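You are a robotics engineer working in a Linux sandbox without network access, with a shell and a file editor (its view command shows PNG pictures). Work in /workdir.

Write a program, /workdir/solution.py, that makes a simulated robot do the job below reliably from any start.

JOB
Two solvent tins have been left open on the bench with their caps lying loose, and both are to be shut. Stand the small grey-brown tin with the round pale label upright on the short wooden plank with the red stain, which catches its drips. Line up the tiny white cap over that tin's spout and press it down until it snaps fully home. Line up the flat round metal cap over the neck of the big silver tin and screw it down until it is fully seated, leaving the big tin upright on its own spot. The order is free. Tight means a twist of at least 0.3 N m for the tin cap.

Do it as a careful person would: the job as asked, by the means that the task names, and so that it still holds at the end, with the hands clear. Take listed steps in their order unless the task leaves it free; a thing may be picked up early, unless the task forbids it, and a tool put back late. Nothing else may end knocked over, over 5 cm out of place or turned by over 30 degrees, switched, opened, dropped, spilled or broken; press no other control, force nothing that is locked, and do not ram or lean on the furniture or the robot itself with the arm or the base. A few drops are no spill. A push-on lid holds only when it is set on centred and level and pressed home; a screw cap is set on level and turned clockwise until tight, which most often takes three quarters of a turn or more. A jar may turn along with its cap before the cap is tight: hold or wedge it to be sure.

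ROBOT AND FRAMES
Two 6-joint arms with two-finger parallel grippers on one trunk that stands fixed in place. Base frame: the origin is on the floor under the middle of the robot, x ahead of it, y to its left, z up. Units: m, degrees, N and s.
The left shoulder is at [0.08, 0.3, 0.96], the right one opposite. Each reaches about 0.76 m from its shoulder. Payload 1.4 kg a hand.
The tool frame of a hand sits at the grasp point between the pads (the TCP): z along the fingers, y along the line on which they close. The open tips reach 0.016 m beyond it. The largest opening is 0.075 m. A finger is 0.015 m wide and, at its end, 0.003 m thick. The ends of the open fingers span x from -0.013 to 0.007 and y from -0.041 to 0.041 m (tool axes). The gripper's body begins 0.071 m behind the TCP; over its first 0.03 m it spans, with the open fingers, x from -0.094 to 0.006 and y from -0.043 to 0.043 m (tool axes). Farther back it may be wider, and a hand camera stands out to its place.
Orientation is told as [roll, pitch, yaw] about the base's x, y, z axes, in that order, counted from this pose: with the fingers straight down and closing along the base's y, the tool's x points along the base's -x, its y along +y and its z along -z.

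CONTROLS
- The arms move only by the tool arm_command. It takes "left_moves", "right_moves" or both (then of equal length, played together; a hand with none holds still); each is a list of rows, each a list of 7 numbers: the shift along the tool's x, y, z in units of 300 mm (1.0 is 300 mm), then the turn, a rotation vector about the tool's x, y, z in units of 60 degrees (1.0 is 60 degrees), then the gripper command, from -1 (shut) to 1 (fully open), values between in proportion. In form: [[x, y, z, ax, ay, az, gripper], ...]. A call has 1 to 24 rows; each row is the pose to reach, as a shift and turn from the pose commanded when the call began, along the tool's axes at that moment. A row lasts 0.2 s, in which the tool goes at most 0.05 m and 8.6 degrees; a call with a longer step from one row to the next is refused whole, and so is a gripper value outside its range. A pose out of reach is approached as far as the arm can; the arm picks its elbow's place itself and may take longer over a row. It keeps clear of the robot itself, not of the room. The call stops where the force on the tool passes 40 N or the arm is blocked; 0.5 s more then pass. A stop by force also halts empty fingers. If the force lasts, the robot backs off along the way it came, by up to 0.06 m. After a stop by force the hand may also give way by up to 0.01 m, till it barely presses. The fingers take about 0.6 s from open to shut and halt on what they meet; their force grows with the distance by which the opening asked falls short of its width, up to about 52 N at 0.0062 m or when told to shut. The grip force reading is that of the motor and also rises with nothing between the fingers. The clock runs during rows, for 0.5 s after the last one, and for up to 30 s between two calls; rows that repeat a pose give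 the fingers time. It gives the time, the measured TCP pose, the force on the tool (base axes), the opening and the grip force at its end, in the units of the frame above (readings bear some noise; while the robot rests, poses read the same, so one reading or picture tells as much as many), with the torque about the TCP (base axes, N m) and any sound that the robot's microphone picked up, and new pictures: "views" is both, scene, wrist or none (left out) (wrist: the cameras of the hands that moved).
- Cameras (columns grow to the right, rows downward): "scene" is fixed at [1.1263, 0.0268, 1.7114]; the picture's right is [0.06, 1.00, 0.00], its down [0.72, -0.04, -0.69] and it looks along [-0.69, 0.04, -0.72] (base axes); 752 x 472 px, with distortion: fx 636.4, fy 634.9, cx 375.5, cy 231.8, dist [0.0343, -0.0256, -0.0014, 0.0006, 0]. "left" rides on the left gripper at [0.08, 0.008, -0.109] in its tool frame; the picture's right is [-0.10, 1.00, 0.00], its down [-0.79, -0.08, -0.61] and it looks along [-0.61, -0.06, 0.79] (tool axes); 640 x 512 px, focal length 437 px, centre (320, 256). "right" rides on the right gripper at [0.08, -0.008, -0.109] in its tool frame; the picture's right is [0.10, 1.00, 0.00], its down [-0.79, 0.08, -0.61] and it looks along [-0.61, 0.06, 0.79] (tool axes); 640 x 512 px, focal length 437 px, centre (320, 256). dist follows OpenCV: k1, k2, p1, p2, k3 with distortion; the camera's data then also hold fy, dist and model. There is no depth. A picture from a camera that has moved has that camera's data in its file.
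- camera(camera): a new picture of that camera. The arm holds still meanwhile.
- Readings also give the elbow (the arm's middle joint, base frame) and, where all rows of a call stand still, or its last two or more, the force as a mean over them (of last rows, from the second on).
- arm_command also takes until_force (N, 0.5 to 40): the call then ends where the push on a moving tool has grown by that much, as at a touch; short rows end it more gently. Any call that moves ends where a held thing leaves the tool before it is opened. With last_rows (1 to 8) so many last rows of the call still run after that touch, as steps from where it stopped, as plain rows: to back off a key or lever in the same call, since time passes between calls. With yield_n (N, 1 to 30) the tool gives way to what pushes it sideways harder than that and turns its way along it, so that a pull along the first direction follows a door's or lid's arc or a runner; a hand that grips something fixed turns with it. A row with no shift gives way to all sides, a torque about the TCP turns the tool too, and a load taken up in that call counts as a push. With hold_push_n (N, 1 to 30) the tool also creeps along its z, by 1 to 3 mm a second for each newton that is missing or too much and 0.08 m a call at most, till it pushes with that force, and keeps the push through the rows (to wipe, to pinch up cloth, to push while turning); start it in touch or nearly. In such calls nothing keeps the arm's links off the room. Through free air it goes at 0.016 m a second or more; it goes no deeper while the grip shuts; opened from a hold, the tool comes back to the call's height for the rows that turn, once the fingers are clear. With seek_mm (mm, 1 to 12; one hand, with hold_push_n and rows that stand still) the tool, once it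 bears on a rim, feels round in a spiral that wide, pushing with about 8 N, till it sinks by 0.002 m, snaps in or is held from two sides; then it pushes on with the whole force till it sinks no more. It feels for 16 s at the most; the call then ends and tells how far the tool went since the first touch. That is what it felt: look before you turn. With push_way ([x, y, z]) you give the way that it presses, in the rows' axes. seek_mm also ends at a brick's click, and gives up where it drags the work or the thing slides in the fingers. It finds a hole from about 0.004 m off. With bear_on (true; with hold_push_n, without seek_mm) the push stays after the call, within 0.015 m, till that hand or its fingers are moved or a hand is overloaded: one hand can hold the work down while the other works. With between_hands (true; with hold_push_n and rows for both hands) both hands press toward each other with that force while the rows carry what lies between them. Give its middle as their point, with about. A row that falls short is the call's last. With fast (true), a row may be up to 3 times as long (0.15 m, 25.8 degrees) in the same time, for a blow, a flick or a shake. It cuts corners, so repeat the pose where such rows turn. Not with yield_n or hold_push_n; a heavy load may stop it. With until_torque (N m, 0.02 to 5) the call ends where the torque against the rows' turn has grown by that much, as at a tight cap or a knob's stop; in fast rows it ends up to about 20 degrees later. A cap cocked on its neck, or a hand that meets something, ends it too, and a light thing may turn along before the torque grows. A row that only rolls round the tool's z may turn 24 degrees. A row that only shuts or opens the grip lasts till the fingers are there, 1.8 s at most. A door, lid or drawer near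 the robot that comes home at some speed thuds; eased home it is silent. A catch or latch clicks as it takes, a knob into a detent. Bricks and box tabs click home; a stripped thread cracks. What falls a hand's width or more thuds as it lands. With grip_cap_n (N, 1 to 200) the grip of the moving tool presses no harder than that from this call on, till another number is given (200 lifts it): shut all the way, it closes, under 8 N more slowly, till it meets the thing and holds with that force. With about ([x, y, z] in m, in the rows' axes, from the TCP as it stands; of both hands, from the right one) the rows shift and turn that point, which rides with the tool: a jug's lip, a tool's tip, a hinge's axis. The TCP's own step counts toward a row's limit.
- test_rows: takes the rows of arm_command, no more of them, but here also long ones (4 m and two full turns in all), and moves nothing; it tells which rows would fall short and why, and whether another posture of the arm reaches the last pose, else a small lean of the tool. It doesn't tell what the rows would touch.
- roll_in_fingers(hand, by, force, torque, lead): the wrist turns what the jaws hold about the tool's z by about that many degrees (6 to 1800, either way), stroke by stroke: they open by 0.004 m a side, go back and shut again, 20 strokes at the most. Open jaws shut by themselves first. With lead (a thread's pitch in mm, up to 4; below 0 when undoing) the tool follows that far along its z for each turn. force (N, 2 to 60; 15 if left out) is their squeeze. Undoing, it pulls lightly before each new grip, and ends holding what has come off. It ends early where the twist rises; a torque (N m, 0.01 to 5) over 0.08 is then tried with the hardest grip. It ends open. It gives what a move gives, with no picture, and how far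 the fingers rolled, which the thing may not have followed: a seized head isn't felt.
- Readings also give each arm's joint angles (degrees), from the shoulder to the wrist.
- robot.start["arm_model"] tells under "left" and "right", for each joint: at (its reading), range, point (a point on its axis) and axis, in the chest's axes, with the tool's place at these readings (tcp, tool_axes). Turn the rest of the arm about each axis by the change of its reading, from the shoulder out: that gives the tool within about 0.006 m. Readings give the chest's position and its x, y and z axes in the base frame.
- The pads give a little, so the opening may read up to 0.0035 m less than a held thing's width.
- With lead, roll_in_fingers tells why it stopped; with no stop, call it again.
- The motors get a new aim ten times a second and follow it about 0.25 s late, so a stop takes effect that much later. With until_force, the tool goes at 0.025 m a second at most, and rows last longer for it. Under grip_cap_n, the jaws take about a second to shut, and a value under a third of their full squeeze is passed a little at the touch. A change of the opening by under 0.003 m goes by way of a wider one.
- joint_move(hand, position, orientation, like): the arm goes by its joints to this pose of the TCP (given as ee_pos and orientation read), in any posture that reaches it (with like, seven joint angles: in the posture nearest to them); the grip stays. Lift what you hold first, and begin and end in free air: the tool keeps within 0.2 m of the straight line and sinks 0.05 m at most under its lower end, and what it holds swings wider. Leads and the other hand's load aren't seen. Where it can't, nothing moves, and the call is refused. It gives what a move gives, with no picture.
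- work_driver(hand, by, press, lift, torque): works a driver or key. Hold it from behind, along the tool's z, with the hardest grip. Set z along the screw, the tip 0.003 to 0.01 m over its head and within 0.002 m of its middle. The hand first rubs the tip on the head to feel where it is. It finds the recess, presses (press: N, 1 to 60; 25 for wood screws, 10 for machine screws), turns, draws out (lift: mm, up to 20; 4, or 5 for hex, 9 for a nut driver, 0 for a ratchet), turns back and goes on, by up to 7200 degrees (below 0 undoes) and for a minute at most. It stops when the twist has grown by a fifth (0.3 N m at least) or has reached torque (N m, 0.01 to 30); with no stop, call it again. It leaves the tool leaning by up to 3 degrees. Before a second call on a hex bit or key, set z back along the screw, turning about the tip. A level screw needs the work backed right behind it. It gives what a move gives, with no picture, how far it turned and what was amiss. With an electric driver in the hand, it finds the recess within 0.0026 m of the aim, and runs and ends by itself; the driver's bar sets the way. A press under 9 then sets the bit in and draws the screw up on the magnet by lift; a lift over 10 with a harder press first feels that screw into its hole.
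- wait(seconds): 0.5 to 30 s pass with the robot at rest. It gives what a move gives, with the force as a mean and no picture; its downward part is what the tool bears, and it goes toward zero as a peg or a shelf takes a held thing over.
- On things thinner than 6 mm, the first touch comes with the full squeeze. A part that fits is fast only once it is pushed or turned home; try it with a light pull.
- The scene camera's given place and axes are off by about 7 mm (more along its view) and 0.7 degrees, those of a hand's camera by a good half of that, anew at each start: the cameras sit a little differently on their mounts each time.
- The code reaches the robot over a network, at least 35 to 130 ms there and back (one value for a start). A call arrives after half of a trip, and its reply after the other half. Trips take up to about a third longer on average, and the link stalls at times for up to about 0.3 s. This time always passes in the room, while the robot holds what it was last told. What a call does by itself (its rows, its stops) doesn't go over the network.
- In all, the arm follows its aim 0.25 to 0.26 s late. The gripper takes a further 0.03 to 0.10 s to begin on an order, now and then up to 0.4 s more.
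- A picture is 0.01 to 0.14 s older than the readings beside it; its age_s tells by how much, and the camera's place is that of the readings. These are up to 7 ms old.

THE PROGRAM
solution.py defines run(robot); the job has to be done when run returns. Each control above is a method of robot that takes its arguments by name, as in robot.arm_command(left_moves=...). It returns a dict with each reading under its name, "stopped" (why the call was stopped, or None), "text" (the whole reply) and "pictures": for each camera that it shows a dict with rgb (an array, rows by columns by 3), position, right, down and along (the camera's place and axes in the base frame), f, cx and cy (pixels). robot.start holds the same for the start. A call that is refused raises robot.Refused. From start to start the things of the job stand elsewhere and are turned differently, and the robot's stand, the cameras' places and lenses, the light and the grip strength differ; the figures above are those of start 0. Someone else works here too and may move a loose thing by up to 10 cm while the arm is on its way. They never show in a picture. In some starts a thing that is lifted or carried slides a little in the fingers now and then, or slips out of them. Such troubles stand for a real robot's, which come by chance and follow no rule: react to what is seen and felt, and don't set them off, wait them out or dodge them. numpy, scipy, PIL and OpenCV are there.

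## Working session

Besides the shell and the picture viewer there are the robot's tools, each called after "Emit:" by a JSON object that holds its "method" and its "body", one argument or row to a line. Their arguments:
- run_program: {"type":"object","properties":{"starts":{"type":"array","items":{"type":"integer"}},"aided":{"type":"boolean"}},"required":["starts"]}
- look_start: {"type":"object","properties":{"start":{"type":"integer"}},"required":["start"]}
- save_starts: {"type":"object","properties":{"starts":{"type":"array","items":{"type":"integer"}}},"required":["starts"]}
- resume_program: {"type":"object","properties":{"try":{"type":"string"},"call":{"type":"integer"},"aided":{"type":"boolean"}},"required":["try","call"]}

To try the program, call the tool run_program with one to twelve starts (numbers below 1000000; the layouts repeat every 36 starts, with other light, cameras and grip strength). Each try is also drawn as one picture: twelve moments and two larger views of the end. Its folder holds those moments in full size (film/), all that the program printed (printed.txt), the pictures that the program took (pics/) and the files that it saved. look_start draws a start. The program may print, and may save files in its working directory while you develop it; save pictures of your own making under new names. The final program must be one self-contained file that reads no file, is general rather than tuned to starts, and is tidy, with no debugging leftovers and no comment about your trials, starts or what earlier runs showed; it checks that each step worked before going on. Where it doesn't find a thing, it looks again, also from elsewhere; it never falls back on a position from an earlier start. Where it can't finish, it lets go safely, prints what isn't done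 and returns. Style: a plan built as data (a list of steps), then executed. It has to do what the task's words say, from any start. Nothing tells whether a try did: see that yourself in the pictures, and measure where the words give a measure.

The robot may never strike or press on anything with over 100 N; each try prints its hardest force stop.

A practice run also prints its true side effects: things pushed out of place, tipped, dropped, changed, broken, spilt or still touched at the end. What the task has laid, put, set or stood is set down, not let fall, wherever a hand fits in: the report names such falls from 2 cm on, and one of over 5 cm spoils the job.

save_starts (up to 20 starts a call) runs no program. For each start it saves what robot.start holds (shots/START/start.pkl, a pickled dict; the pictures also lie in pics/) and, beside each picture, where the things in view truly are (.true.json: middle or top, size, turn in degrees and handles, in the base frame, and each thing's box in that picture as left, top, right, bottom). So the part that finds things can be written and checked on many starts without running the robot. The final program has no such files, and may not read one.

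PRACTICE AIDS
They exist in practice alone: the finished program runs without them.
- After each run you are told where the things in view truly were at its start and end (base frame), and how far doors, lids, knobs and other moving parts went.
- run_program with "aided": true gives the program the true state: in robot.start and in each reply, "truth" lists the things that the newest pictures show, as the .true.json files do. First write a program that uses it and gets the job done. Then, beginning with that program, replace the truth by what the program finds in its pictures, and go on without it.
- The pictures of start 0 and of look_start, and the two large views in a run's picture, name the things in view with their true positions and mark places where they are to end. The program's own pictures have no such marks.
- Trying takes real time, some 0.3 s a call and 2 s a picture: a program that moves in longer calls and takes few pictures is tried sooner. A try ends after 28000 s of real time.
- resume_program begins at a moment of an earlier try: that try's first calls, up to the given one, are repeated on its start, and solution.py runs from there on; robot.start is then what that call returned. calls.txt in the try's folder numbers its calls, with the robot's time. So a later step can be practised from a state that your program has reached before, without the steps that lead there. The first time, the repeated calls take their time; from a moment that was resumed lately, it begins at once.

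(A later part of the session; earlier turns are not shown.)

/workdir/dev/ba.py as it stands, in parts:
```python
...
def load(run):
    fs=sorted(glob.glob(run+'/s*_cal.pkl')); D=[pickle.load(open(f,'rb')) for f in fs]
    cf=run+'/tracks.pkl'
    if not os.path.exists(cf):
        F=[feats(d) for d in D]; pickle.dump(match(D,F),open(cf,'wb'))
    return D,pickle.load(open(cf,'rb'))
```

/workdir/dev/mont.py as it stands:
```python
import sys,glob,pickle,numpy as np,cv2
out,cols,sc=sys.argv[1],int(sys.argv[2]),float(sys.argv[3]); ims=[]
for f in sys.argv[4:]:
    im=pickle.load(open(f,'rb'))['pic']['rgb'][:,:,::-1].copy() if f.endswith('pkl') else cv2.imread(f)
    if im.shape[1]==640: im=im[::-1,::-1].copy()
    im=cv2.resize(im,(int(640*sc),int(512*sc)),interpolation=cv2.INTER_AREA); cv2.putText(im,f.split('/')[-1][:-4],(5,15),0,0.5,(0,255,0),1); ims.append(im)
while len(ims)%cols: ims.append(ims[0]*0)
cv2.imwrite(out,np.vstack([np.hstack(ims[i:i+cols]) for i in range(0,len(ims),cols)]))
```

View /workdir/pics/a.png

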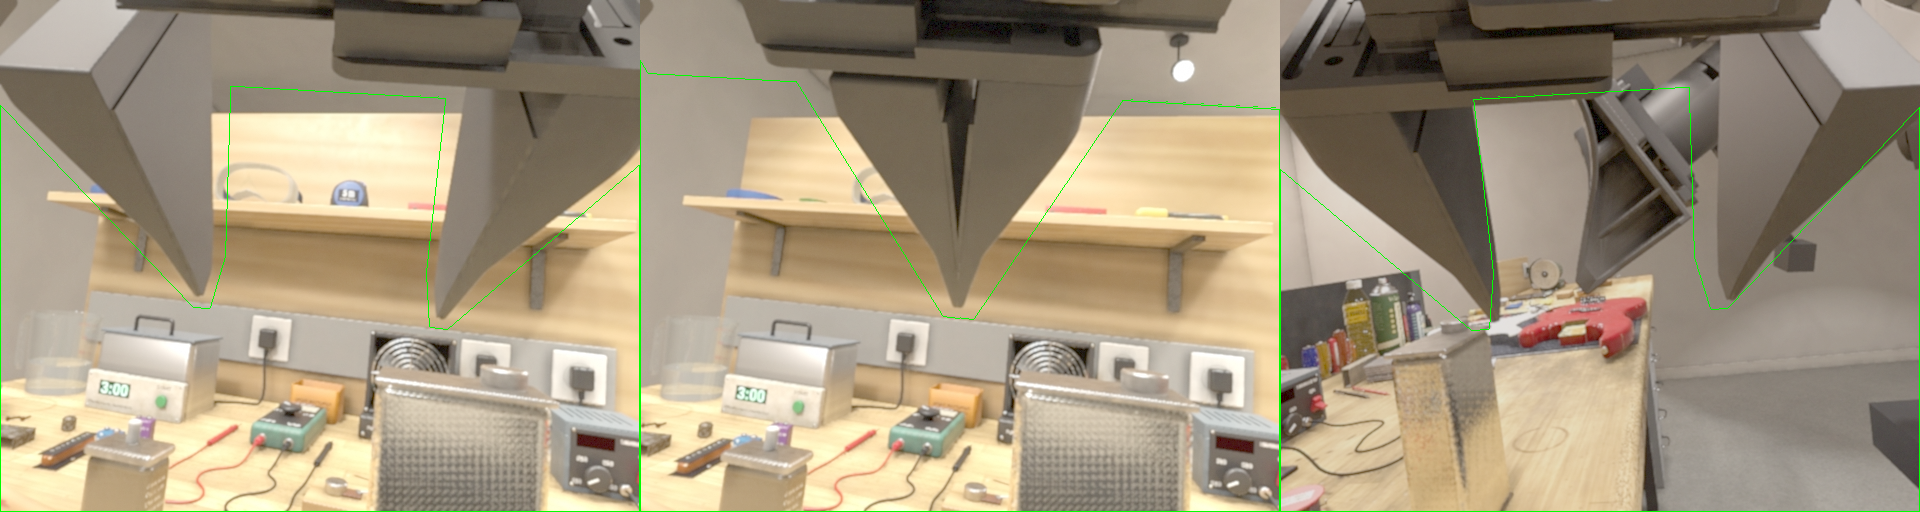

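```bash
cd /workdir; ls -la . dev src; cat src/a_geom.py
```

```text
.:
total 52
drwxr-xr-x  8 agent agent  4096 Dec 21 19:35 .
drwxr-xr-x 22 root  root   4096 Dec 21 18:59 ..
drwxr-xr-x  2 agent agent  4096 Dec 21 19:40 dev
drwxr-xr-x  2 agent agent  4096 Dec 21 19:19 pics
drwxr-xr-x  9 agent agent  4096 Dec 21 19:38 runs
drwxr-xr-x 42 agent agent  4096 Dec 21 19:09 shots
-rw-r--r--  1 agent agent 10153 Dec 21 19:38 solution.py
drwxr-xr-x  2 agent agent  4096 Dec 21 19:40 src
drwxr-xr-x  3 agent agent  4096 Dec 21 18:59 start0
-rw-r--r--  1 agent agent   888 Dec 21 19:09 survey.py

dev:
total 84
drwxr-xr-x 2 agent agent 4096 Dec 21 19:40 .
drwxr-xr-x 8 agent agent 4096 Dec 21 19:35 ..
-rw-r--r-- 1 agent agent 4473 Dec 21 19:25 ba.py
-rw-r--r-- 1 agent agent 2212 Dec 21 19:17 base.py
-rw-r--r-- 1 agent agent 1661 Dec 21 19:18 e1.py
-rw-r--r-- 1 agent agent 1307 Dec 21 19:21 e2.py
-rw-r--r-- 1 agent agent 1264 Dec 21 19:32 e3.py
-rw-r--r-- 1 agent agent 1271 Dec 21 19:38 e4.py
-rw-r--r-- 1 agent agent  569 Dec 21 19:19 mont.py
-rw-r--r-- 1 agent agent  996 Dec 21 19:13 reach.py
-rw-r--r-- 1 agent agent 2530 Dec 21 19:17 rob.py
-rw-r--r-- 1 agent agent  944 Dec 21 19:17 t1.py
-rw-r--r-- 1 agent agent 1011 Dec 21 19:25 t2.py
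-rw-r--r-- 1 agent agent 3068 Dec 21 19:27 t3.py
-rw-r--r-- 1 agent agent  983 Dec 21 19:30 t4.py
-rw-r--r-- 1 agent agent  946 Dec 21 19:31 t5.py
-rw-r--r-- 1 agent agent 2532 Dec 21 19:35 t6.py
-rw-r--r-- 1 agent agent  714 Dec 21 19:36 t7.py
-rw-r--r-- 1 agent agent 1223 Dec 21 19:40 t8.py
-rw-r--r-- 1 agent agent 1813 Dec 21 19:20 viz.py

src:
total 32
drwxr-xr-x 2 agent agent  4096 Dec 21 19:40 .
drwxr-xr-x 8 agent agent  4096 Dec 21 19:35 ..
-rw-r--r-- 1 agent agent  4140 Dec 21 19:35 a_geom.py
-rw-r--r-- 1 agent agent 10549 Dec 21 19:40 b_calib.py
-rw-r--r-- 1 agent agent  1864 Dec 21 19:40 c_view.py
import cv2
import numpy as np
from scipy.linalg import block_diag
from scipy.sparse import coo_matrix
from scipy.sparse.csgraph import connected_components
from scipy.spatial.transform import Rotation

# ---------------------------------------------------------------- geometry

UP = np.array([0.0, 0.0, 1.0])
FINGERS_DOWN = np.diag([-1.0, 1.0, -1.0])


def turn(vector):
    """Rotation matrix of a rotation vector in radians."""
    return cv2.Rodrigues(np.asarray(vector, float))[0]


def turn_of(rotation):
    """Rotation vector, in degrees, of a rotation matrix."""
    return Rotation.from_matrix(rotation).as_rotvec(degrees=True)


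def rx(degrees):
    return turn([np.radians(degrees), 0, 0])


def ry(degrees):
    return turn([0, np.radians(degrees), 0])


def rz(degrees):
    return turn([0, 0, np.radians(degrees)])


def aim(yaw, pitch, roll=0.0):
    """Tool axes with the fingers raised by `pitch` from straight down, toward the bearing `yaw`."""
    return rz(yaw) @ ry(-pitch) @ FINGERS_DOWN @ rz(roll)


def heading(yaw):
    return rz(yaw)[:, 0]


def bearing(vector):
    return float(np.degrees(np.arctan2(vector[1], vector[0])))


def wrap(angle, period=360.0):
    return (angle + period / 2) % period - period / 2


def unit(vectors):
    return vectors / np.maximum(np.linalg.norm(vectors, axis=-1, keepdims=True), 1e-12)


def skew(v):
    return np.cross(np.eye(3), v[..., None, :])


# ---------------------------------------------------------------- arm kinematics

SIDE = {"left": 1, "right": -1}
UPPER_ARM, FOREARM, FOREARM_BEND, WRIST = 0.264, 0.2522, 13.76, 0.0743
TCP_FROM_WRIST = np.array([0.044, 0.0, 0.166])
JOINT_LOW = np.array([-120, -85, 27, -85, -84, -114])
JOINT_HIGH = np.array([120, 112, 172, 86, 84, 114])


def arm_root(hand):
    return np.array([0.06, 0.3 * SIDE[hand], 0.96])


def forward(hand, q):
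    """TCP place, tool axes, joint points and joint axes for six joint angles in degrees."""
    swing, pitch = rz(q[0]), q[1] + q[2] + q[3]
    links = [[0, 0, 0], [0.02, 0, 0], UPPER_ARM * ry(q[1])[:, 2],
             FOREARM * ry(q[1] + q[2] - FOREARM_BEND)[:, 2], WRIST * ry(pitch)[:, 2], [0, 0, 0]]
    points = arm_root(hand) + np.cumsum(links, axis=0) @ swing.T
    wrist = swing @ ry(pitch - 180)
    axes = wrist @ rx(q[4]) @ FINGERS_DOWN @ rz(q[5])
    joint_axes = np.array([UP, swing[:, 1], swing[:, 1], swing[:, 1], wrist[:, 0], axes[:, 2]])
    return points[5] + axes @ TCP_FROM_WRIST, axes, points, joint_axes


def inverse(hand, place, axes):
    """The elbow-up joint angles for a tool pose, or None where it is out of reach."""
    wrist = np.asarray(place) - axes @ TCP_FROM_WRIST - arm_root(hand)
    swing = bearing(wrist)
    local = rz(-swing) @ axes
    side = np.degrees(np.arcsin(np.clip(local[1, 2], -1, 1)))
    pitch = wrap(np.degrees(np.arctan2(local[0, 2], local[2, 2])) - 120) + 120
    out = np.hypot(wrist[0], wrist[1]) - 0.02 - WRIST * np.sin(np.radians(pitch))
    up = wrist[2] - WRIST * np.cos(np.radians(pitch))
    cosine = (out ** 2 + up ** 2 - UPPER_ARM ** 2 - FOREARM ** 2) / (2 * UPPER_ARM * FOREARM)
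    if abs(cosine) > 1:
        return None
    bend = np.arccos(cosine)
    shoulder = np.degrees(np.arctan2(out, up) - np.arctan2(FOREARM * np.sin(bend), UPPER_ARM + FOREARM * cosine))
    elbow = np.degrees(bend) + FOREARM_BEND
    roll = bearing(((ry(pitch - 180) @ rx(side) @ FINGERS_DOWN).T @ local)[:, 0])
    return np.array([swing, shoulder, elbow, pitch - shoulder - elbow, side, roll])


def jacobian(hand, q, point):
    """Shift of a point on the hand and turn of the hand for a radian at each joint (6 x 6)."""
    _, _, points, axes = forward(hand, q)
    return np.vstack([np.cross(axes, point - points).T, axes.T])


def gravity_torques(hand, q):
    _, tool, points, axes = forward(hand, q)
    masses = [(1, 1.5, (points[1] + points[2]) / 2), (2, 1.0, (points[2] + points[3]) / 2),
              (3, 0.8, points[4]), (5, 0.7, points[4] + 0.06 * tool[:, 2])]
    return np.array([sum(axes[j] @ np.cross(at - points[j], -9.8 * mass * UP)
                         for link, mass, at in masses if link >= j) for j in range(6)])
```

```bash
cd /workdir; cat src/b_calib.py src/c_view.py; cat dev/rob.py; cat dev/base.py
```

```text
# ---------------------------------------------------------------- self-calibration

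CAMERA_PLACE = {"left": np.array([0.080, 0.0076, -0.109]), "right": np.array([0.0805, -0.008, -0.109])}
CAMERA_AXES = {hand: Rotation.from_matrix(np.array([[-0.10 * s, 1.0, 0.0], [-0.787, -0.079 * s, -0.612],
                                                    [-0.609, -0.061 * s, 0.790]]).T).as_matrix()
               for hand, s in SIDE.items()}
FLEX = np.array([0.0, 0.043, 0.04, 0.25, 0.85, 0.0])  # degrees per N m of the arm's own weight
BACKLASH = np.array([0.14, 0.02, 0.01, 0.01, 0.07, 0.04])
# Expected size of each unknown of an arm: joint offsets (degrees), camera shift (mm), camera turn (degrees).
ERROR_SPREAD = np.array([1.5, 0.6, 0.8, 2.5, 2.0, 2.5, 3.0, 3.0, 3.0, 0.3, 0.3, 0.3])
JITTER = np.array([0.0004] * 3 + [0.0012] * 3)  # what is left over in a single picture (m, radians)
BENCH_REGION = ((0.35, 0.85), (-0.55, 0.55))


def finger_mask(opening):
    """Outlines, in the camera's half of the tool frame, of the parts of the own gripper that hide the room."""
    half = opening / 2
    finger = np.array([[0.008, -0.0005, 0.018], [0.008, 0.005, 0.018], [-0.014, -0.0005, 0.018],
                       [-0.014, 0.005, 0.018], [0.008, 0.03, -0.065], [0.008, -0.0005, -0.065],
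                       [-0.09, 0.03, -0.065], [-0.09, -0.0005, -0.065]])
    body = np.array([[x, y, z] for x in (-0.095, 0.007) for y in (-0.06, 0.06) for z in (-0.064, -0.08)])
    return [(finger + [0, half, 0]) * [1, side, 1] for side in (-1, 1)] + [body]


class Calibration:
    """Errors of the joint readings and camera mounts, found from how the room shifts between pictures."""

    def __init__(self):
        self.errors = {hand: np.zeros(12) for hand in SIDE}
        self.bench = None
        self.landmarks = np.zeros((0, 3))
        self.descriptors = np.zeros((0, 128), np.float32)

    def joint_error(self, hand, q, slack):
        return self.errors[hand][:6] + FLEX * gravity_torques(hand, q) - BACKLASH * slack

    def mount(self, hand):
        errors = self.errors[hand]
        return CAMERA_PLACE[hand] + errors[6:9] / 1000, turn(np.radians(errors[9:])) @ CAMERA_AXES[hand]

    def place_view(self, view, nudge=np.zeros(6)):
        """Set the camera and tool poses of a picture; returns how they change with the arm's unknowns."""
        q = view.q + self.joint_error(view.hand, view.q, view.slack)
        place, axes = forward(view.hand, q)[:2]
        offset, mount_axes = self.mount(view.hand)
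        view.eye = place + axes @ offset + nudge[:3]
        view.tool_axes = turn(nudge[3:]) @ axes
        view.axes = view.tool_axes @ mount_axes
        view.tcp = view.eye - view.tool_axes @ offset
        return np.hstack([np.radians(jacobian(view.hand, q, view.eye)), block_diag(axes / 1000, np.radians(axes))])

    def fit(self, views):
        """Bundle adjustment over all the pictures, with the bench top held level."""
        seen_in, track, rays, descriptors = match_views(views)
        count = len(views)
        if len(track) < 30 * count:
            return False
        spread = np.r_[ERROR_SPREAD, ERROR_SPREAD, np.tile(JITTER, count), 0.02]
        unknowns = np.zeros(len(spread))
        points, level = None, None
        for step in range(16):
            self.errors = {"left": unknowns[:12], "right": unknowns[12:24]}
            chain = np.hstack([np.zeros((6 * count, 24)), np.eye(6 * count), np.zeros((6 * count, 1))])
            for i, view in enumerate(views):
                first = 0 if view.hand == "left" else 12
                chain[6 * i:6 * i + 6, first:first + 12] = self.place_view(view, unknowns[24 + 6 * i:30 + 6 * i])
            eyes = np.array([view.eye for view in views])[seen_in]
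            axes = np.array([view.axes for view in views])[seen_in]
            if step in (0, 3, 6):
                points = triangulate(eyes, np.einsum("nij,nj->ni", axes, np.c_[rays, np.ones(len(rays))]), track)
            miss, by_point, by_camera = reproject(points[track], eyes, axes, rays)
            weight = 4 / (1 + (miss ** 2).sum(1) / max(0.7, 30 * 0.5 ** step) ** 2)
            by_unknown = by_camera @ chain.reshape(count, 6, -1)[seen_in]
            gather = coo_matrix((weight, (track, np.arange(len(track))))).tocsr()
            turned = by_point.transpose(0, 2, 1)
            own = (gather @ (turned @ by_point).reshape(-1, 9)).reshape(-1, 3, 3) + 10 * np.eye(3)
            pull = gather @ np.einsum("nij,nj->ni", turned, miss)
            cross = (gather @ (turned @ by_unknown).reshape(len(track), -1)).reshape(len(points), 3, -1)
            flat = (by_unknown * np.sqrt(weight)[:, None, None]).reshape(-1, len(spread))
            normal = flat.T @ flat + np.diag(spread ** -2)
            slope = flat.T @ (miss * np.sqrt(weight)[:, None]).ravel() + unknowns / spread ** 2
            if step >= 9:
                near = in_region(points, BENCH_REGION)
                level = densest(points[near, 2]) if level is None else level
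                height = points[:, 2] - level - unknowns[-1]
                hold = near / 0.002 ** 2 / (1 + (height / 0.0015) ** 2) ** 2
                own[:, 2, 2] += hold
                pull[:, 2] += hold * height
                cross[:, 2, -1] -= hold
                normal[-1, -1] += hold.sum()
                slope[-1] -= hold @ height
            own = np.linalg.inv(own)
            reduced = (own @ cross).reshape(-1, len(spread))
            change = -np.linalg.solve(normal - cross.reshape(-1, len(spread)).T @ reduced,
                                      slope - reduced.T @ pull.ravel())
            unknowns = unknowns + change
            points = points - np.einsum("nij,nj->ni", own, pull + cross @ change)
        good = np.linalg.norm(miss, axis=1) < 1.0
        good &= (np.bincount(track, good)[track] >= 3) & (np.trace(own, axis1=1, axis2=2)[track] < 0.01 ** 2)
        self.bench = level + unknowns[-1]
        self.landmarks, self.descriptors = points[track[good]], descriptors[good]
        return good.sum() > 20 * count

    def register(self, view):
        """Place a new picture by the joint readings, then trim its pose to the landmarks that it shows."""
        self.place_view(view)
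        if not len(self.landmarks):
            return
        rays, descriptors = view.features()
        pixels, depth = view.project(self.landmarks)
        visible = np.where((depth > 0.08) & view.shows(pixels))[0]
        if len(visible) < 20 or len(rays) < 20:
            return
        likeness = descriptors @ self.descriptors[visible].T
        best = visible[likeness.argmax(1)]
        sure = (likeness.max(1) > 0.9) & (np.linalg.norm(pixels[best] - view.centre - rays * view.f, axis=1) < 12)
        points, rays, nudge = self.landmarks[best[sure]], rays[sure], np.zeros(6)
        spread = JITTER * [2, 2, 2, 3, 3, 3]
        for scale in (6, 3, 1.5, 1, 1) if len(points) >= 12 else ():
            miss, _, by_camera = reproject(points, view.eye[None], view.axes[None], rays)
            weight = 1 / (1 + (miss ** 2).sum(1) / scale ** 2) ** 2
            normal = np.einsum("n,nij,nik->jk", weight, by_camera, by_camera) + np.diag(spread ** -2)
            nudge -= np.linalg.solve(normal, np.einsum("n,nij,ni->j", weight, by_camera, miss) + nudge / spread ** 2)
            self.place_view(view, nudge)


def in_region(points, region):
    (x0, x1), (y0, y1) = region
    return (points[:, 0] > x0) & (points[:, 0] < x1) & (points[:, 1] > y0) & (points[:, 1] < y1)


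def densest(values, width=0.004):
    values = np.sort(values)
    start = np.argmax(np.searchsorted(values, values + width) - np.arange(len(values)))
    return values[start] + width / 2


def triangulate(eyes, directions, track):
    directions = unit(directions)
    across = np.eye(3) - directions[:, :, None] * directions[:, None, :]
    normal, right = np.zeros((track.max() + 1, 3, 3)), np.zeros((track.max() + 1, 3, 1))
    np.add.at(normal, track, across)
    np.add.at(right, track, across @ eyes[:, :, None])
    return np.linalg.solve(normal + 1e-9 * np.eye(3), right)[:, :, 0]


def reproject(points, eyes, axes, rays, focal=437.0):
    """Pixel error of each sighting, and its change with the point and with the camera's shift and turn."""
    sight = points - eyes
    local = (sight[:, None, :] @ axes)[:, 0]
    depth = np.maximum(local[:, 2:], 0.05)
    lens = np.concatenate([np.tile(np.eye(2), (len(local), 1, 1)), -(local[:, :2] / depth)[:, :, None]], axis=2)
    by_point = (focal / depth)[:, :, None] * lens @ axes.transpose(0, 2, 1)
    return (local[:, :2] / depth - rays) * focal, by_point, np.concatenate([-by_point, by_point @ skew(sight)], axis=2)


def match_views(views):
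    """Features seen in three or more pictures: picture number, track number, ray and descriptor of each sighting."""
    features = [view.features() for view in views]
    first = np.cumsum([0] + [len(rays) for rays, _ in features])
    links = [np.zeros((0, 2), int)]
    for i, (rays, descriptors) in enumerate(features):
        for j, (other_rays, other_descriptors) in enumerate(features[:i]):
            if views[i].axes[:, 2] @ views[j].axes[:, 2] < 0.45 or min(len(rays), len(other_rays)) < 20:
                continue
            likeness = descriptors @ other_descriptors.T
            rows, best = np.arange(len(rays)), likeness.argmax(1)
            top = likeness[rows, best]
            mutual = likeness.max(0)[best] <= top
            likeness[rows, best] = 0
            sure = np.where(mutual & (1 - top < 0.64 * (1 - likeness.max(1))))[0]
            if len(sure) < 15:
                continue
            agree = cv2.findEssentialMat(rays[sure], other_rays[best[sure]], np.eye(3),
                                         cv2.USAC_FAST, 0.999, 1 / views[i].f)[1]
            if agree is not None and np.count_nonzero(agree) >= 15:
                sure = sure[agree.ravel() > 0]
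                links.append(np.c_[first[i] + sure, first[j] + best[sure]])
    links = np.vstack(links)
    label = connected_components(coo_matrix((np.ones(len(links)), links.T), (first[-1],) * 2), False)[1]
    seen_in = np.repeat(np.arange(len(views)), np.diff(first))
    sightings = np.bincount(label)
    pictures = np.bincount(np.unique(np.c_[label, seen_in], axis=0)[:, 0])
    keep = ((sightings >= 3) & (sightings == pictures))[label]
    return (seen_in[keep], np.unique(label[keep], return_inverse=True)[1],
            np.vstack([rays for rays, _ in features])[keep], np.vstack([d for _, d in features])[keep])


# ---------------------------------------------------------------- pictures

class View:
    """A picture of a hand's camera with the readings that place it."""

    def __init__(self, hand, picture, q, slack, opening):
        self.hand, self.q, self.slack, self.opening = hand, q, slack, opening
        self.rgb = np.ascontiguousarray(picture["rgb"], np.uint8)
        self.f = picture["f"]
        self.centre = np.array([picture["cx"], picture["cy"]]) - 0.5
        self.eye = self.axes = self.tcp = self.tool_axes = None
        self.free = np.ones(self.rgb.shape[:2], np.uint8)
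        for part in finger_mask(opening):
            local = (part - CAMERA_PLACE[hand]) @ CAMERA_AXES[hand]
            cv2.fillConvexPoly(self.free, cv2.convexHull(np.int32(local[:, :2] / local[:, 2:] * self.f + self.centre)), 0)
        self._features = None

    def project(self, points):
        local = (points - self.eye) @ self.axes
        return local[..., :2] / np.maximum(local[..., 2:], 1e-3) * self.f + self.centre, local[..., 2]

    def shows(self, pixels):
        height, width = self.free.shape
        return (pixels[..., 0] > 2) & (pixels[..., 0] < width - 3) & (pixels[..., 1] > 2) & (pixels[..., 1] < height - 3)

    def features(self):
        if self._features is None:
            grey = cv2.cvtColor(self.rgb, cv2.COLOR_RGB2GRAY)
            clear = cv2.erode(self.free, np.ones((25, 25), np.uint8))
            spots, descriptors = cv2.SIFT_create(1400, contrastThreshold=0.02).detectAndCompute(grey, clear)
            if descriptors is None:
                descriptors = np.zeros((0, 128), np.float32)
            rays = (np.array([spot.pt for spot in spots]).reshape(-1, 2) - 0.25 - self.centre) / self.f
            self._features = rays, np.sqrt(descriptors / np.maximum(descriptors.sum(1, keepdims=True), 1))
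        return self._features
class Bot:
    def __init__(s,robot):
        s.r=robot; s.last=dict(robot.start); s.grip={'left':1.0,'right':1.0}; s.n=0
        s.cmd={h:s.pose(h) for h in SIDE}
    def upd(s,o):
        s.last.update(o); return o
    def pose(s,h): return np.array(s.last[h+'_ee_pos']),rpy_to_R(s.last[h+'_orientation'])
    def show(s,h,tag=''):
        L=s.last
        print(f"[{L['t']:.1f}] {tag} {h} p{L[h+'_ee_pos']} o{L[h+'_orientation']} F{L[h+'_contact_force']} T{L[h+'_wrist_torque']} w{L[h+'_grip_width']} g{L[h+'_grip_force']} q{L[h+'_joint angles']} stop={L.get('stopped')}")
    def rows(s,h,p,R,step=0.04,ang=7.5,grip=None,frm=None):
        p0,R0=frm or s.cmd[h]; d=R0.T@(np.asarray(p)-p0); w=np.degrees(logR(R0.T@R))
        n=max(1,int(np.ceil(max(np.linalg.norm(d)/step,np.linalg.norm(w)/ang))))
        g=s.grip[h] if grip is None else grip
        return [[*(d*k/n/0.3),*(w*k/n/60),g] for k in range(1,n+1)]
    def go(s,h,p,R,step=0.04,ang=7.5,grip=None,**kw):
        if grip is not None: s.grip[h]=grip
        while True:
            rows=s.rows(h,p,R,step,ang); p0,R0=s.cmd[h]; part=rows[:24]
            o=s.upd(s.r.arm_command(**{h+'_moves':[[float(x) for x in r] for r in part]},views='none',**kw))
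            l=np.array(part[-1]); s.cmd[h]=(p0+R0@l[:3]*0.3,R0@rotv(np.radians(l[3:6]*60)))
            if o['stopped']:
                print('STOP',o['stopped']); s.cmd[h]=s.pose(h); return o
            if len(rows)<=24: return o
    def goq(s,h,p,R):
        q0=ik(h,*s.cmd[h]); q1=ik(h,p,R); n=int(np.ceil(np.abs(q1-q0).max()/4.0))+1
        path=[fk(h,q0+(q1-q0)*k/n) for k in range(1,n+1)]
        return s.path(h,path)
    def path(s,h,path,**kw):
        for i in range(0,len(path),24):
            p0,R0=s.cmd[h]
            rows=[[float(x) for x in (*(R0.T@(p-p0)/0.3),*(np.degrees(logR(R0.T@R))/60),s.grip[h])] for p,R in path[i:i+24]]
            o=s.upd(s.r.arm_command(**{h+'_moves':rows},views='none',**kw)); s.cmd[h]=path[i:i+24][-1]
            if o['stopped']:
                print('STOP',o['stopped']); s.cmd[h]=s.pose(h); return o
        return o
    def shot(s,cam,tag=''):
        o=s.upd(s.r.camera(camera=cam)); s.n+=1
        d={k:v for k,v in s.last.items() if k not in('pictures','arm_model')}; d['pic']=o['pictures'][cam]; d['cam']=cam; d['cmd']=dict(s.cmd)
        pickle.dump(d,open(f's{s.n:03d}_{cam}_{tag}.pkl','wb')); return o['pictures'][cam]
def truth(b,name):
    t=b.last['truth']
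    if isinstance(t,dict): t=t['things']
    for x in t:
        if x['name']==name: return x
import time, pickle, os
import numpy as np, cv2
from scipy.spatial.transform import Rotation as Rot
from scipy.optimize import least_squares

DOWN = np.diag([-1.0, 1.0, -1.0])
def rotv(v): return cv2.Rodrigues(np.asarray(v,float))[0]
def logR(R): return Rot.from_matrix(R).as_rotvec()
def rx(a): return rotv([np.radians(a),0,0])
def ry(a): return rotv([0,np.radians(a),0])
def rz(a): return rotv([0,0,np.radians(a)])
def rpy_to_R(o): return rz(o[2])@ry(o[1])@rx(o[0])@DOWN
def R_to_rpy(R): return Rot.from_matrix(R @ DOWN).as_euler('xyz', degrees=True)
def aim(yaw, pitch, roll=0.0): return rz(yaw)@ry(-pitch)@DOWN@rz(roll)
SIDE={'left':1,'right':-1}
def ik(hand,p,R):
    """joint angles: base yaw (ccw), shoulder, elbow, wrist pitch, wrist side, roll"""
    W=np.asarray(p)-0.166*R[:,2]-0.044*R[:,0]-[0.06,0.3*SIDE[hand],0.96]
    yaw=np.degrees(np.arctan2(W[1],W[0])); L=rz(-yaw)@R; d=L[:,2]
    side=np.degrees(np.arcsin(np.clip(d[1],-1,1))); phi=np.degrees(np.arctan2(d[0],d[2]))
    if phi<-60: phi+=360
    r=np.hypot(W[0],W[1])-0.02-0.0743*np.sin(np.radians(phi)); h=W[2]-0.0743*np.cos(np.radians(phi))
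    c=(r*r+h*h-0.264**2-0.2522**2)/(2*0.264*0.2522)
    if abs(c)>1: return None
    e=np.arccos(c); q2=np.degrees(np.arctan2(r,h)-np.arctan2(0.2522*np.sin(e),0.264+0.2522*c)); q3=np.degrees(e)+13.76
    M=(ry(phi-180)@rx(side)@DOWN).T@L
    return np.array([yaw,q2,q3,phi-q2-q3,side,np.degrees(np.arctan2(M[1,0],M[0,0]))])
LO=np.array([-120,-85,30,-85,-84,-114]); HI=np.array([120,112,172,85,84,114])
def slack(hand,p,R):
    q=ik(hand,p,R)
    return -99 if q is None else float(min((q-LO).min(),(HI-q).min()))
def fk(hand,q):
    yaw,q2,q3,q4,side,roll=q; phi=q2+q3+q4
    u=lambda a: np.array([np.sin(np.radians(a)),0,np.cos(np.radians(a))])
    W=np.array([0.02,0,0])+0.264*u(q2)+0.2522*u(q2+q3-13.76)+0.0743*u(phi)
    R=rz(yaw)@ry(phi-180)@rx(side)@DOWN@rz(roll)
    return rz(yaw)@W+[0.06,0.3*SIDE[hand],0.96]+0.166*R[:,2]+0.044*R[:,0],R
CAM_P={'left':np.array([0.08,0.008,-0.109]),'right':np.array([0.08,-0.008,-0.109])}
def _camR(s):
    M=np.array([[-0.1*s,1,0],[-0.79,-0.08*s,-0.61],[-0.61,-0.06*s,0.79]]).T
    U,_,V=np.linalg.svd(M); return U@V
CAM_R={'left':_camR(1),'right':_camR(-1)}
```

```bash
cd /workdir; cat dev/t8.py dev/viz.py dev/e4.py dev/e2.py; ls runs runs/*| head -80; python3 -c "
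import json;print(json.dumps(json.load(open('shots/0/pics/000_scene.true.json')),indent=0)[:3000])" 
```

```text
import glob,pickle,time,sys
for f in 'a_geom b_calib c_view'.split(): exec(open(f'/workdir/src/{f}.py').read())
np.set_printoptions(precision=2,suppress=True,linewidth=200)
def rpy_to_R(o): return rz(o[2])@ry(o[1])@rx(o[0])@FINGERS_DOWN
def mk(d,prev=None):
    h=d['cam']; q=inverse(h,np.array(d[h+'_ee_pos']),rpy_to_R(d[h+'_orientation']))
    return View(h,d['pic'],q,np.tanh((inverse(h,*d['cmd'][h])-q)/0.1),d[h+'_grip_width'])
ims=[]
for f in ['runs/005_start0/s049_right_side.pkl','runs/005_start0/s051_right_shut.pkl','runs/005_start0/s048_left_side.pkl']:
    v=mk(pickle.load(open(f,'rb'))); im=v.rgb[:,:,::-1].copy(); im=np.uint8(255*(im/255)**0.5); cv2.drawContours(im,cv2.findContours(v.free,1,1)[0],-1,(0,255,0)); ims.append(im[::-1,::-1])
cv2.imwrite('pics/a.png',np.hstack(ims))
for run in ('runs/005_start0','runs/005_start26'):
    D=[pickle.load(open(f,'rb')) for f in sorted(glob.glob(run+'/s*_cal.pkl'))]
    for sel in (D[0::3],D[1::3]):
        V=[mk(d) for d in sel]; c=Calibration(); t=time.time()
        for v in V: c.place_view(v); v.features()
        t1=time.time(); ok=c.fit(V); print(ok,len(V),t1-t,time.time()-t1,c.bench,len(c.landmarks)); print(c.errors['left'],c.errors['right'],sep='\n')
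import sys; sys.path.insert(0,'/workdir/dev')
from base import *
def camof(pic): return np.array(pic['position'],float), np.array([pic['right'],pic['down'],pic['along']],float).T
def proj(pic,P,cam=None):
    c,C=cam or camof(pic); X=(np.atleast_2d(P)-c)@C; x=X[:,:2]/X[:,2:]
    if 'dist' in pic:
        k1,k2,p1,p2,k3=pic['dist']; r2=(x**2).sum(1)[:,None]; a,b=x[:,:1],x[:,1:]
        x=x*(1+k1*r2+k2*r2**2)+np.hstack([2*p1*a*b+p2*(r2+2*a*a),p1*(r2+2*b*b)+2*p2*a*b])
    return x*[pic['f'],pic.get('fy',pic['f'])]+[pic['cx'],pic['cy']]
def boxlines(c,size,yaw):
    V=np.array([[x,y,z] for x in(-1,1) for y in(-1,1) for z in(-1,1)])*np.array(size)/2@rz(yaw).T+c
    return [V[[i,j]] for i in range(8) for j in range(i) if bin(i^j).count('1')==1]
def circ(c,r,n=32): 
    a=np.linspace(0,2*np.pi,n+1); return np.c_[np.cos(a)*r,np.sin(a)*r,0*a]+c
def draw(im,pic,lines,cam=None,col=(0,255,0),sc=1):
    for L in lines:
        c,C=cam or camof(pic)
        if ((L-c)@C[:,2]).min()<0.02: continue
        cv2.polylines(im,[np.int32(((proj(pic,L,cam)+0.5)*sc-0.5)*16)],False,col,1,cv2.LINE_AA,4)
def truthlines(T):
    L=[]
    for t in T:
        if 'size' not in t: continue
        c=np.array(t['centre'])
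        if 'cap' in t['name']: L+=[circ(c+[0,0,s*t['size'][2]/2],t['size'][0]/2) for s in(-1,1)]
        else: L+=boxlines(c,t['size'],t['yaw'])
    return L
if __name__=='__main__':
    ims=[]
    for f in sys.argv[3:]:
        d=pickle.load(open(f,'rb')); im=d['pic']['rgb'][:,:,::-1].copy(); draw(im,d['pic'],truthlines(d['truth']))
        im=im[::-1,::-1].copy() if im.shape[1]==640 else cv2.resize(im,(640,512)); ims.append(im)
    cols=int(sys.argv[2])
    while len(ims)%cols: ims.append(ims[0]*0)
    cv2.imwrite(sys.argv[1],np.vstack([np.hstack(ims[i:i+cols]) for i in range(0,len(ims),cols)]))
def run(robot):
    np.set_printoptions(precision=2,suppress=True,linewidth=200)
    b=Bot(robot); h='right'; log=[]
    p,R=b.pose(h); b.go(h,p+[-0.02,0,0.12],R)
    def rep(tag):
        q=ik(h,*b.pose(h)); qc=ik(h,*b.cmd[h]); print(f"{b.last['t']:.1f}",tag,'err',qc-q,'lag',round(np.linalg.norm(b.pose(h)[0]-b.cmd[h][0])*1000),'dp',(b.pose(h)[0]-p)*1000,'pitch',b.last[h+'_orientation'][1],'F',b.last[h+'_contact_force'],b.last[h+'_wrist_torque'],b.last['stopped'])
    K=np.array([80,80,80,10,10,10.])
    for mode,th in (('plain',50),('plain',30),('hold',50)):
        p,R=np.array([0.56,-0.36,0.98]),aim(0,th)
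        b.upd(robot.joint_move(hand=h,position=list(p),orientation=list(R_to_rpy(R)))); b.cmd[h]=(p,R)
        p=np.array([0.56,-0.36,0.913]); b.go(h,p+[0,0,0.02],R,grip=-1); b.go(h,p,R); q0=ik(h,p,R); J=jacobian(h,q0,p+[0.007,0,-0.011])
        for f in [4,8,9,10,11,12,13,14,15,16,18,20,22,25]:
            qc=q0+np.degrees(J.T@np.r_[0,0,-f,0,0,0]/K)
            if mode=='plain': o=b.goq(h,*fk(h,qc))
            else: o=b.path(h,[fk(h,qc)],hold_push_n=f,push_way=list(b.cmd[h][1].T@[0,0,-1.]),bear_on=True)
            rep(f'{mode} {f}')
            if o['stopped']: break
        else: b.goq(h,p,R)
        b.go(h,b.cmd[h][0]+[0,0,0.05],b.cmd[h][1])
def run(robot):
    b=Bot(robot)
    for h in SIDE:
        p,R=b.pose(h); b.go(h,p+[-0.02,0,0.12],R)
    ex=truth(b,'thinner tin')['centre'][0]-0.15
    rng=np.random.default_rng(1)
    for h,s in SIDE.items():
        home=fk(h,[0,-10,85,75,0,0]); b.goq(h,*home); b.shot(h,'cal'); n=0
        while n<22:
            p=np.array([rng.uniform(ex-0.12,ex+0.15),s*rng.uniform(0.02,0.4),rng.uniform(0.98,1.2)])
            R=aim(-s*rng.uniform(-35,70),rng.uniform(10,70),rng.uniform(-50,50)*(rng.random()<0.5))
            if slack(h,p,R)<0: continue
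            q0=ik(h,*b.cmd[h]); q1=ik(h,p,R); ok=True
            for t in np.linspace(0,1,20):
                pp,RR=fk(h,q0+(q1-q0)*t)
                for k in (pp,pp+RR@CAM_P[h],pp+RR@[0,0.05,0],pp+RR@[0,-0.05,0],pp+RR@[-0.04,0.05,-0.08],pp+RR@[-0.04,-0.05,-0.08]):
                    if k[0]>ex+0.06 and k[2]<1.125 or k[2]<0.96: ok=False
            if not ok: continue
            b.goq(h,p,R); b.shot(h,'cal'); n+=1
        b.goq(h,*home)
    b.shot('scene')
    b.goq('right',np.array([ex-0.0,-0.06,1.13]),aim(10,60)); b.goq('left',np.array([ex-0.03,0.11,1.13]),aim(-80,50)); b.shot('left','side'); b.shot('right','side')
    b.go('right',*b.cmd['right'],grip=-1); b.r.wait(seconds=0.5); b.shot('left','side'); b.shot('right','shut'); b.shot('scene')
runs:
002_start1
004_start0
005_start0
005_start26
006_start0
007_start0
008_start0

runs/002_start1:
pics

runs/004_start0:
calls.txt
film
film.png
pics
printed.txt
s001_left_ov.pkl
s002_right_ov.pkl
s003_scene_.pkl
s004_left_ov2.pkl
s005_right_ov2.pkl
s006_right_neck.pkl
s007_right_neck.pkl
s008_right_neck.pkl
s009_right_cap.pkl
s010_right_cap.pkl
s011_right_cap.pkl
s012_scene_.pkl
s013_left_other.pkl
s014_left_spout.pkl
s015_left_spout.pkl
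s016_left_spout.pkl
s017_left_scap.pkl
s018_left_scap.pkl
s019_left_scap.pkl
solution.py

runs/005_start0:
calls.txt
film
film.png
free.pkl
pics
printed.txt
s001_left_cal.pkl
s002_left_cal.pkl
s003_left_cal.pkl
s004_left_cal.pkl
s005_left_cal.pkl
s006_left_cal.pkl
s007_left_cal.pkl
s008_left_cal.pkl
s009_left_cal.pkl
s010_left_cal.pkl
s011_left_cal.pkl
s012_left_cal.pkl
s013_left_cal.pkl
s014_left_cal.pkl
s015_left_cal.pkl
s016_left_cal.pkl
s017_left_cal.pkl
s018_left_cal.pkl
s019_left_cal.pkl
s020_left_cal.pkl
s021_left_cal.pkl
s022_left_cal.pkl
s023_left_cal.pkl
s024_right_cal.pkl
s025_right_cal.pkl
s026_right_cal.pkl
s027_right_cal.pkl
s028_right_cal.pkl
s029_right_cal.pkl
s030_right_cal.pkl
s031_right_cal.pkl
s032_right_cal.pkl
s033_right_cal.pkl
s034_right_cal.pkl
{
"time_s": 0.0,
"things": [
{
"name": "naphtha tin",
"centre": [
0.62,
0.08,
0.962
],
"size": [
0.048,
0.031,
0.125
],
"yaw": -90.0,
"tilt": 0,
"foot_top_z": [
0.9,
1.025
],
"box": [
372,
306,
410,
368
]
},
{
"name": "finish test plank",
"centre": [
0.666,
0.246,
0.91
],
"size": [
0.16,
0.07,
0.02
],
"yaw": -102.0,
"tilt": 0,
"foot_top_z": [
0.9,
0.92
],
"box": [
450,
347,
571,
413
]
},
{
"name": "thinner tin",
"centre": [
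0.64,
-0.12,
0.993
],
"size": [
0.096,
0.054,
0.186
],
"yaw": -90.0,
"tilt": 0,
"foot_top_z": [
0.9,
1.086
],
"box": [
188,
289,
285,
400
]
},
{
"name": "spout cap",
"centre": [
0.57,
0.15,
0.908
],
"size": [
0.013,
0.013,
0.016
],
"yaw": -90.0,
"tilt": 0,
"foot_top_z": [
0.9,
0.916
],
"box": [
428,
320,
438,
333
]
},
{
"name": "tin cap",
"centre": [
0.58,
-0.02,
0.906
],
"size": [
0.031,
0.031,
0.012
],
"yaw": -90.0,
"tilt": 0,
"foot_top_z": [
0.9,
0.912
],
"box": [
310,
328,
332,
350
]
},
{
"name": "nine volt battery",
"centre": [
0.81,
0.235,
0.924
],
"size": [
0.026,
0.018,
0.048
],
"yaw": -90.0,
"tilt": 0,
"foot_top_z": [
0.9,
0.948
],
"box": [
515,
462,
541,
473
]
},
{
"name": "spare pickup",
"centre": [
0.83,
0.3,
0.908
],
"size": [
0.03,
0.092,
0.016
],
"yaw": -82.0,
"tilt": 0,
"foot_top_z": [
0.9,
0.916
],
"box": [
554,
457,
584,
473
]
},
{
"name": "grimy bridge cover",
"centre": [
0.825,
0.4,
0.908
],
"size": [
0.06,
0.04,
0.016
],
"yaw": -78.0,
"tilt": 0,
"foot_top_z": [
0.9,
0.916
],
"box": [
637,
463,
680,
474
]
}
]
}
```

View /workdir/start0/pics/000_scene.png

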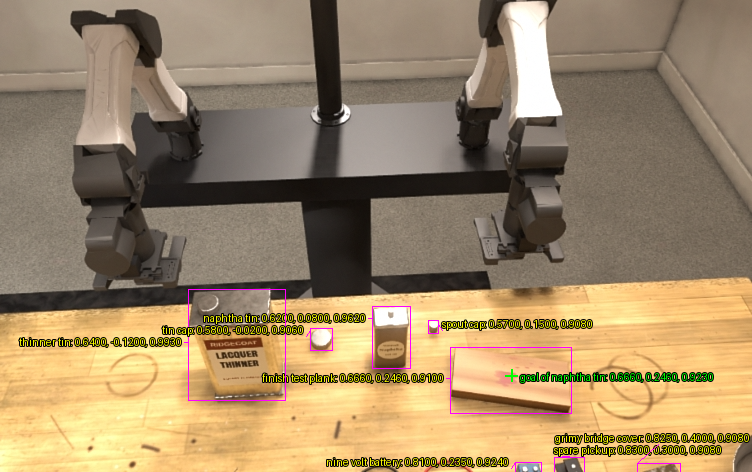

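```bash
cd /workdir; python3 dev/mont.py pics/a.png 3 1 runs/004_start0/s00[5679]*.pkl runs/004_start0/s01[47]*.pkl; cat dev/e1.py | head -30
```

```text
def run(robot):
    b=Bot(robot); print(os.getcwd(), os.listdir('.')); print(robot.start['truth'])
    T={n:np.array(truth(b,n)['centre']) for n in ('naphtha tin','finish test plank','thinner tin','spout cap','tin cap')}
    for h in SIDE:
        p,R=b.pose(h); b.go(h,p+[-0.02,0,0.12],R); b.show(h,'up')
    for h,s in SIDE.items():
        p,R=fk(h,[-25*s,0,70,78,5*s,106*s]); b.goq(h,p,R); b.show(h,'ov'); print(p,R_to_rpy(R)); b.shot(h,'ov')
    b.shot('scene')
    for h,s in SIDE.items():
        p,R=fk(h,[-30*s,-15,90,82,0,0]); b.goq(h,p,R); b.show(h,'ov2'); print(p,R_to_rpy(R)); b.shot(h,'ov2')
    h='right'; c=T['thinner tin']
    for dx,z,th in ((0.16,1.13,35),(0.08,1.13,48),(0.03,1.125,55)):
        p=np.array([c[0]-dx,c[1]-0.03,z]); R=aim(15,th); print(ik(h,p,R)); b.goq(h,p,R); b.show(h,'neck'); b.shot(h,'neck')
    b.goq(h,*fk(h,[30,-15,90,82,0,0]))
    c=T['tin cap']
    for dx,z,th in ((0.12,0.99,20),(0.06,0.95,35),(0.0,0.94,45)):
        p=np.array([c[0]-dx,c[1]-dx*0.5,z]); R=aim(25,th); print(ik(h,p,R)); b.go(h,p,R); b.show(h,'cap'); b.shot(h,'cap')
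    b.shot('scene'); b.shot('left','other')
    b.go(h,c+[-0.15,-0.1,0.12],aim(25,25))
    h='left'; c=T['naphtha tin']
    for dx,z,th in ((0.12,1.08,30),(0.05,1.07,45),(0.01,1.06,52)):
        p=np.array([c[0]-dx,c[1]+dx*0.3,z]); R=aim(-18,th); print(ik(h,p,R)); b.goq(h,p,R); b.show(h,'spout'); b.shot(h,'spout')
    c=T['spout cap']
    for dx,z,th in ((0.12,0.99,20),(0.06,0.95,30),(0.0,0.94,35)):
        p=np.array([c[0]-dx,c[1]+dx*0.3,z]); R=aim(-15,th); print(ik(h,p,R)); b.go(h,p,R); b.show(h,'scap'); b.shot(h,'scap')
    print(b.last['text'])
    print(b.last['truth'])
```

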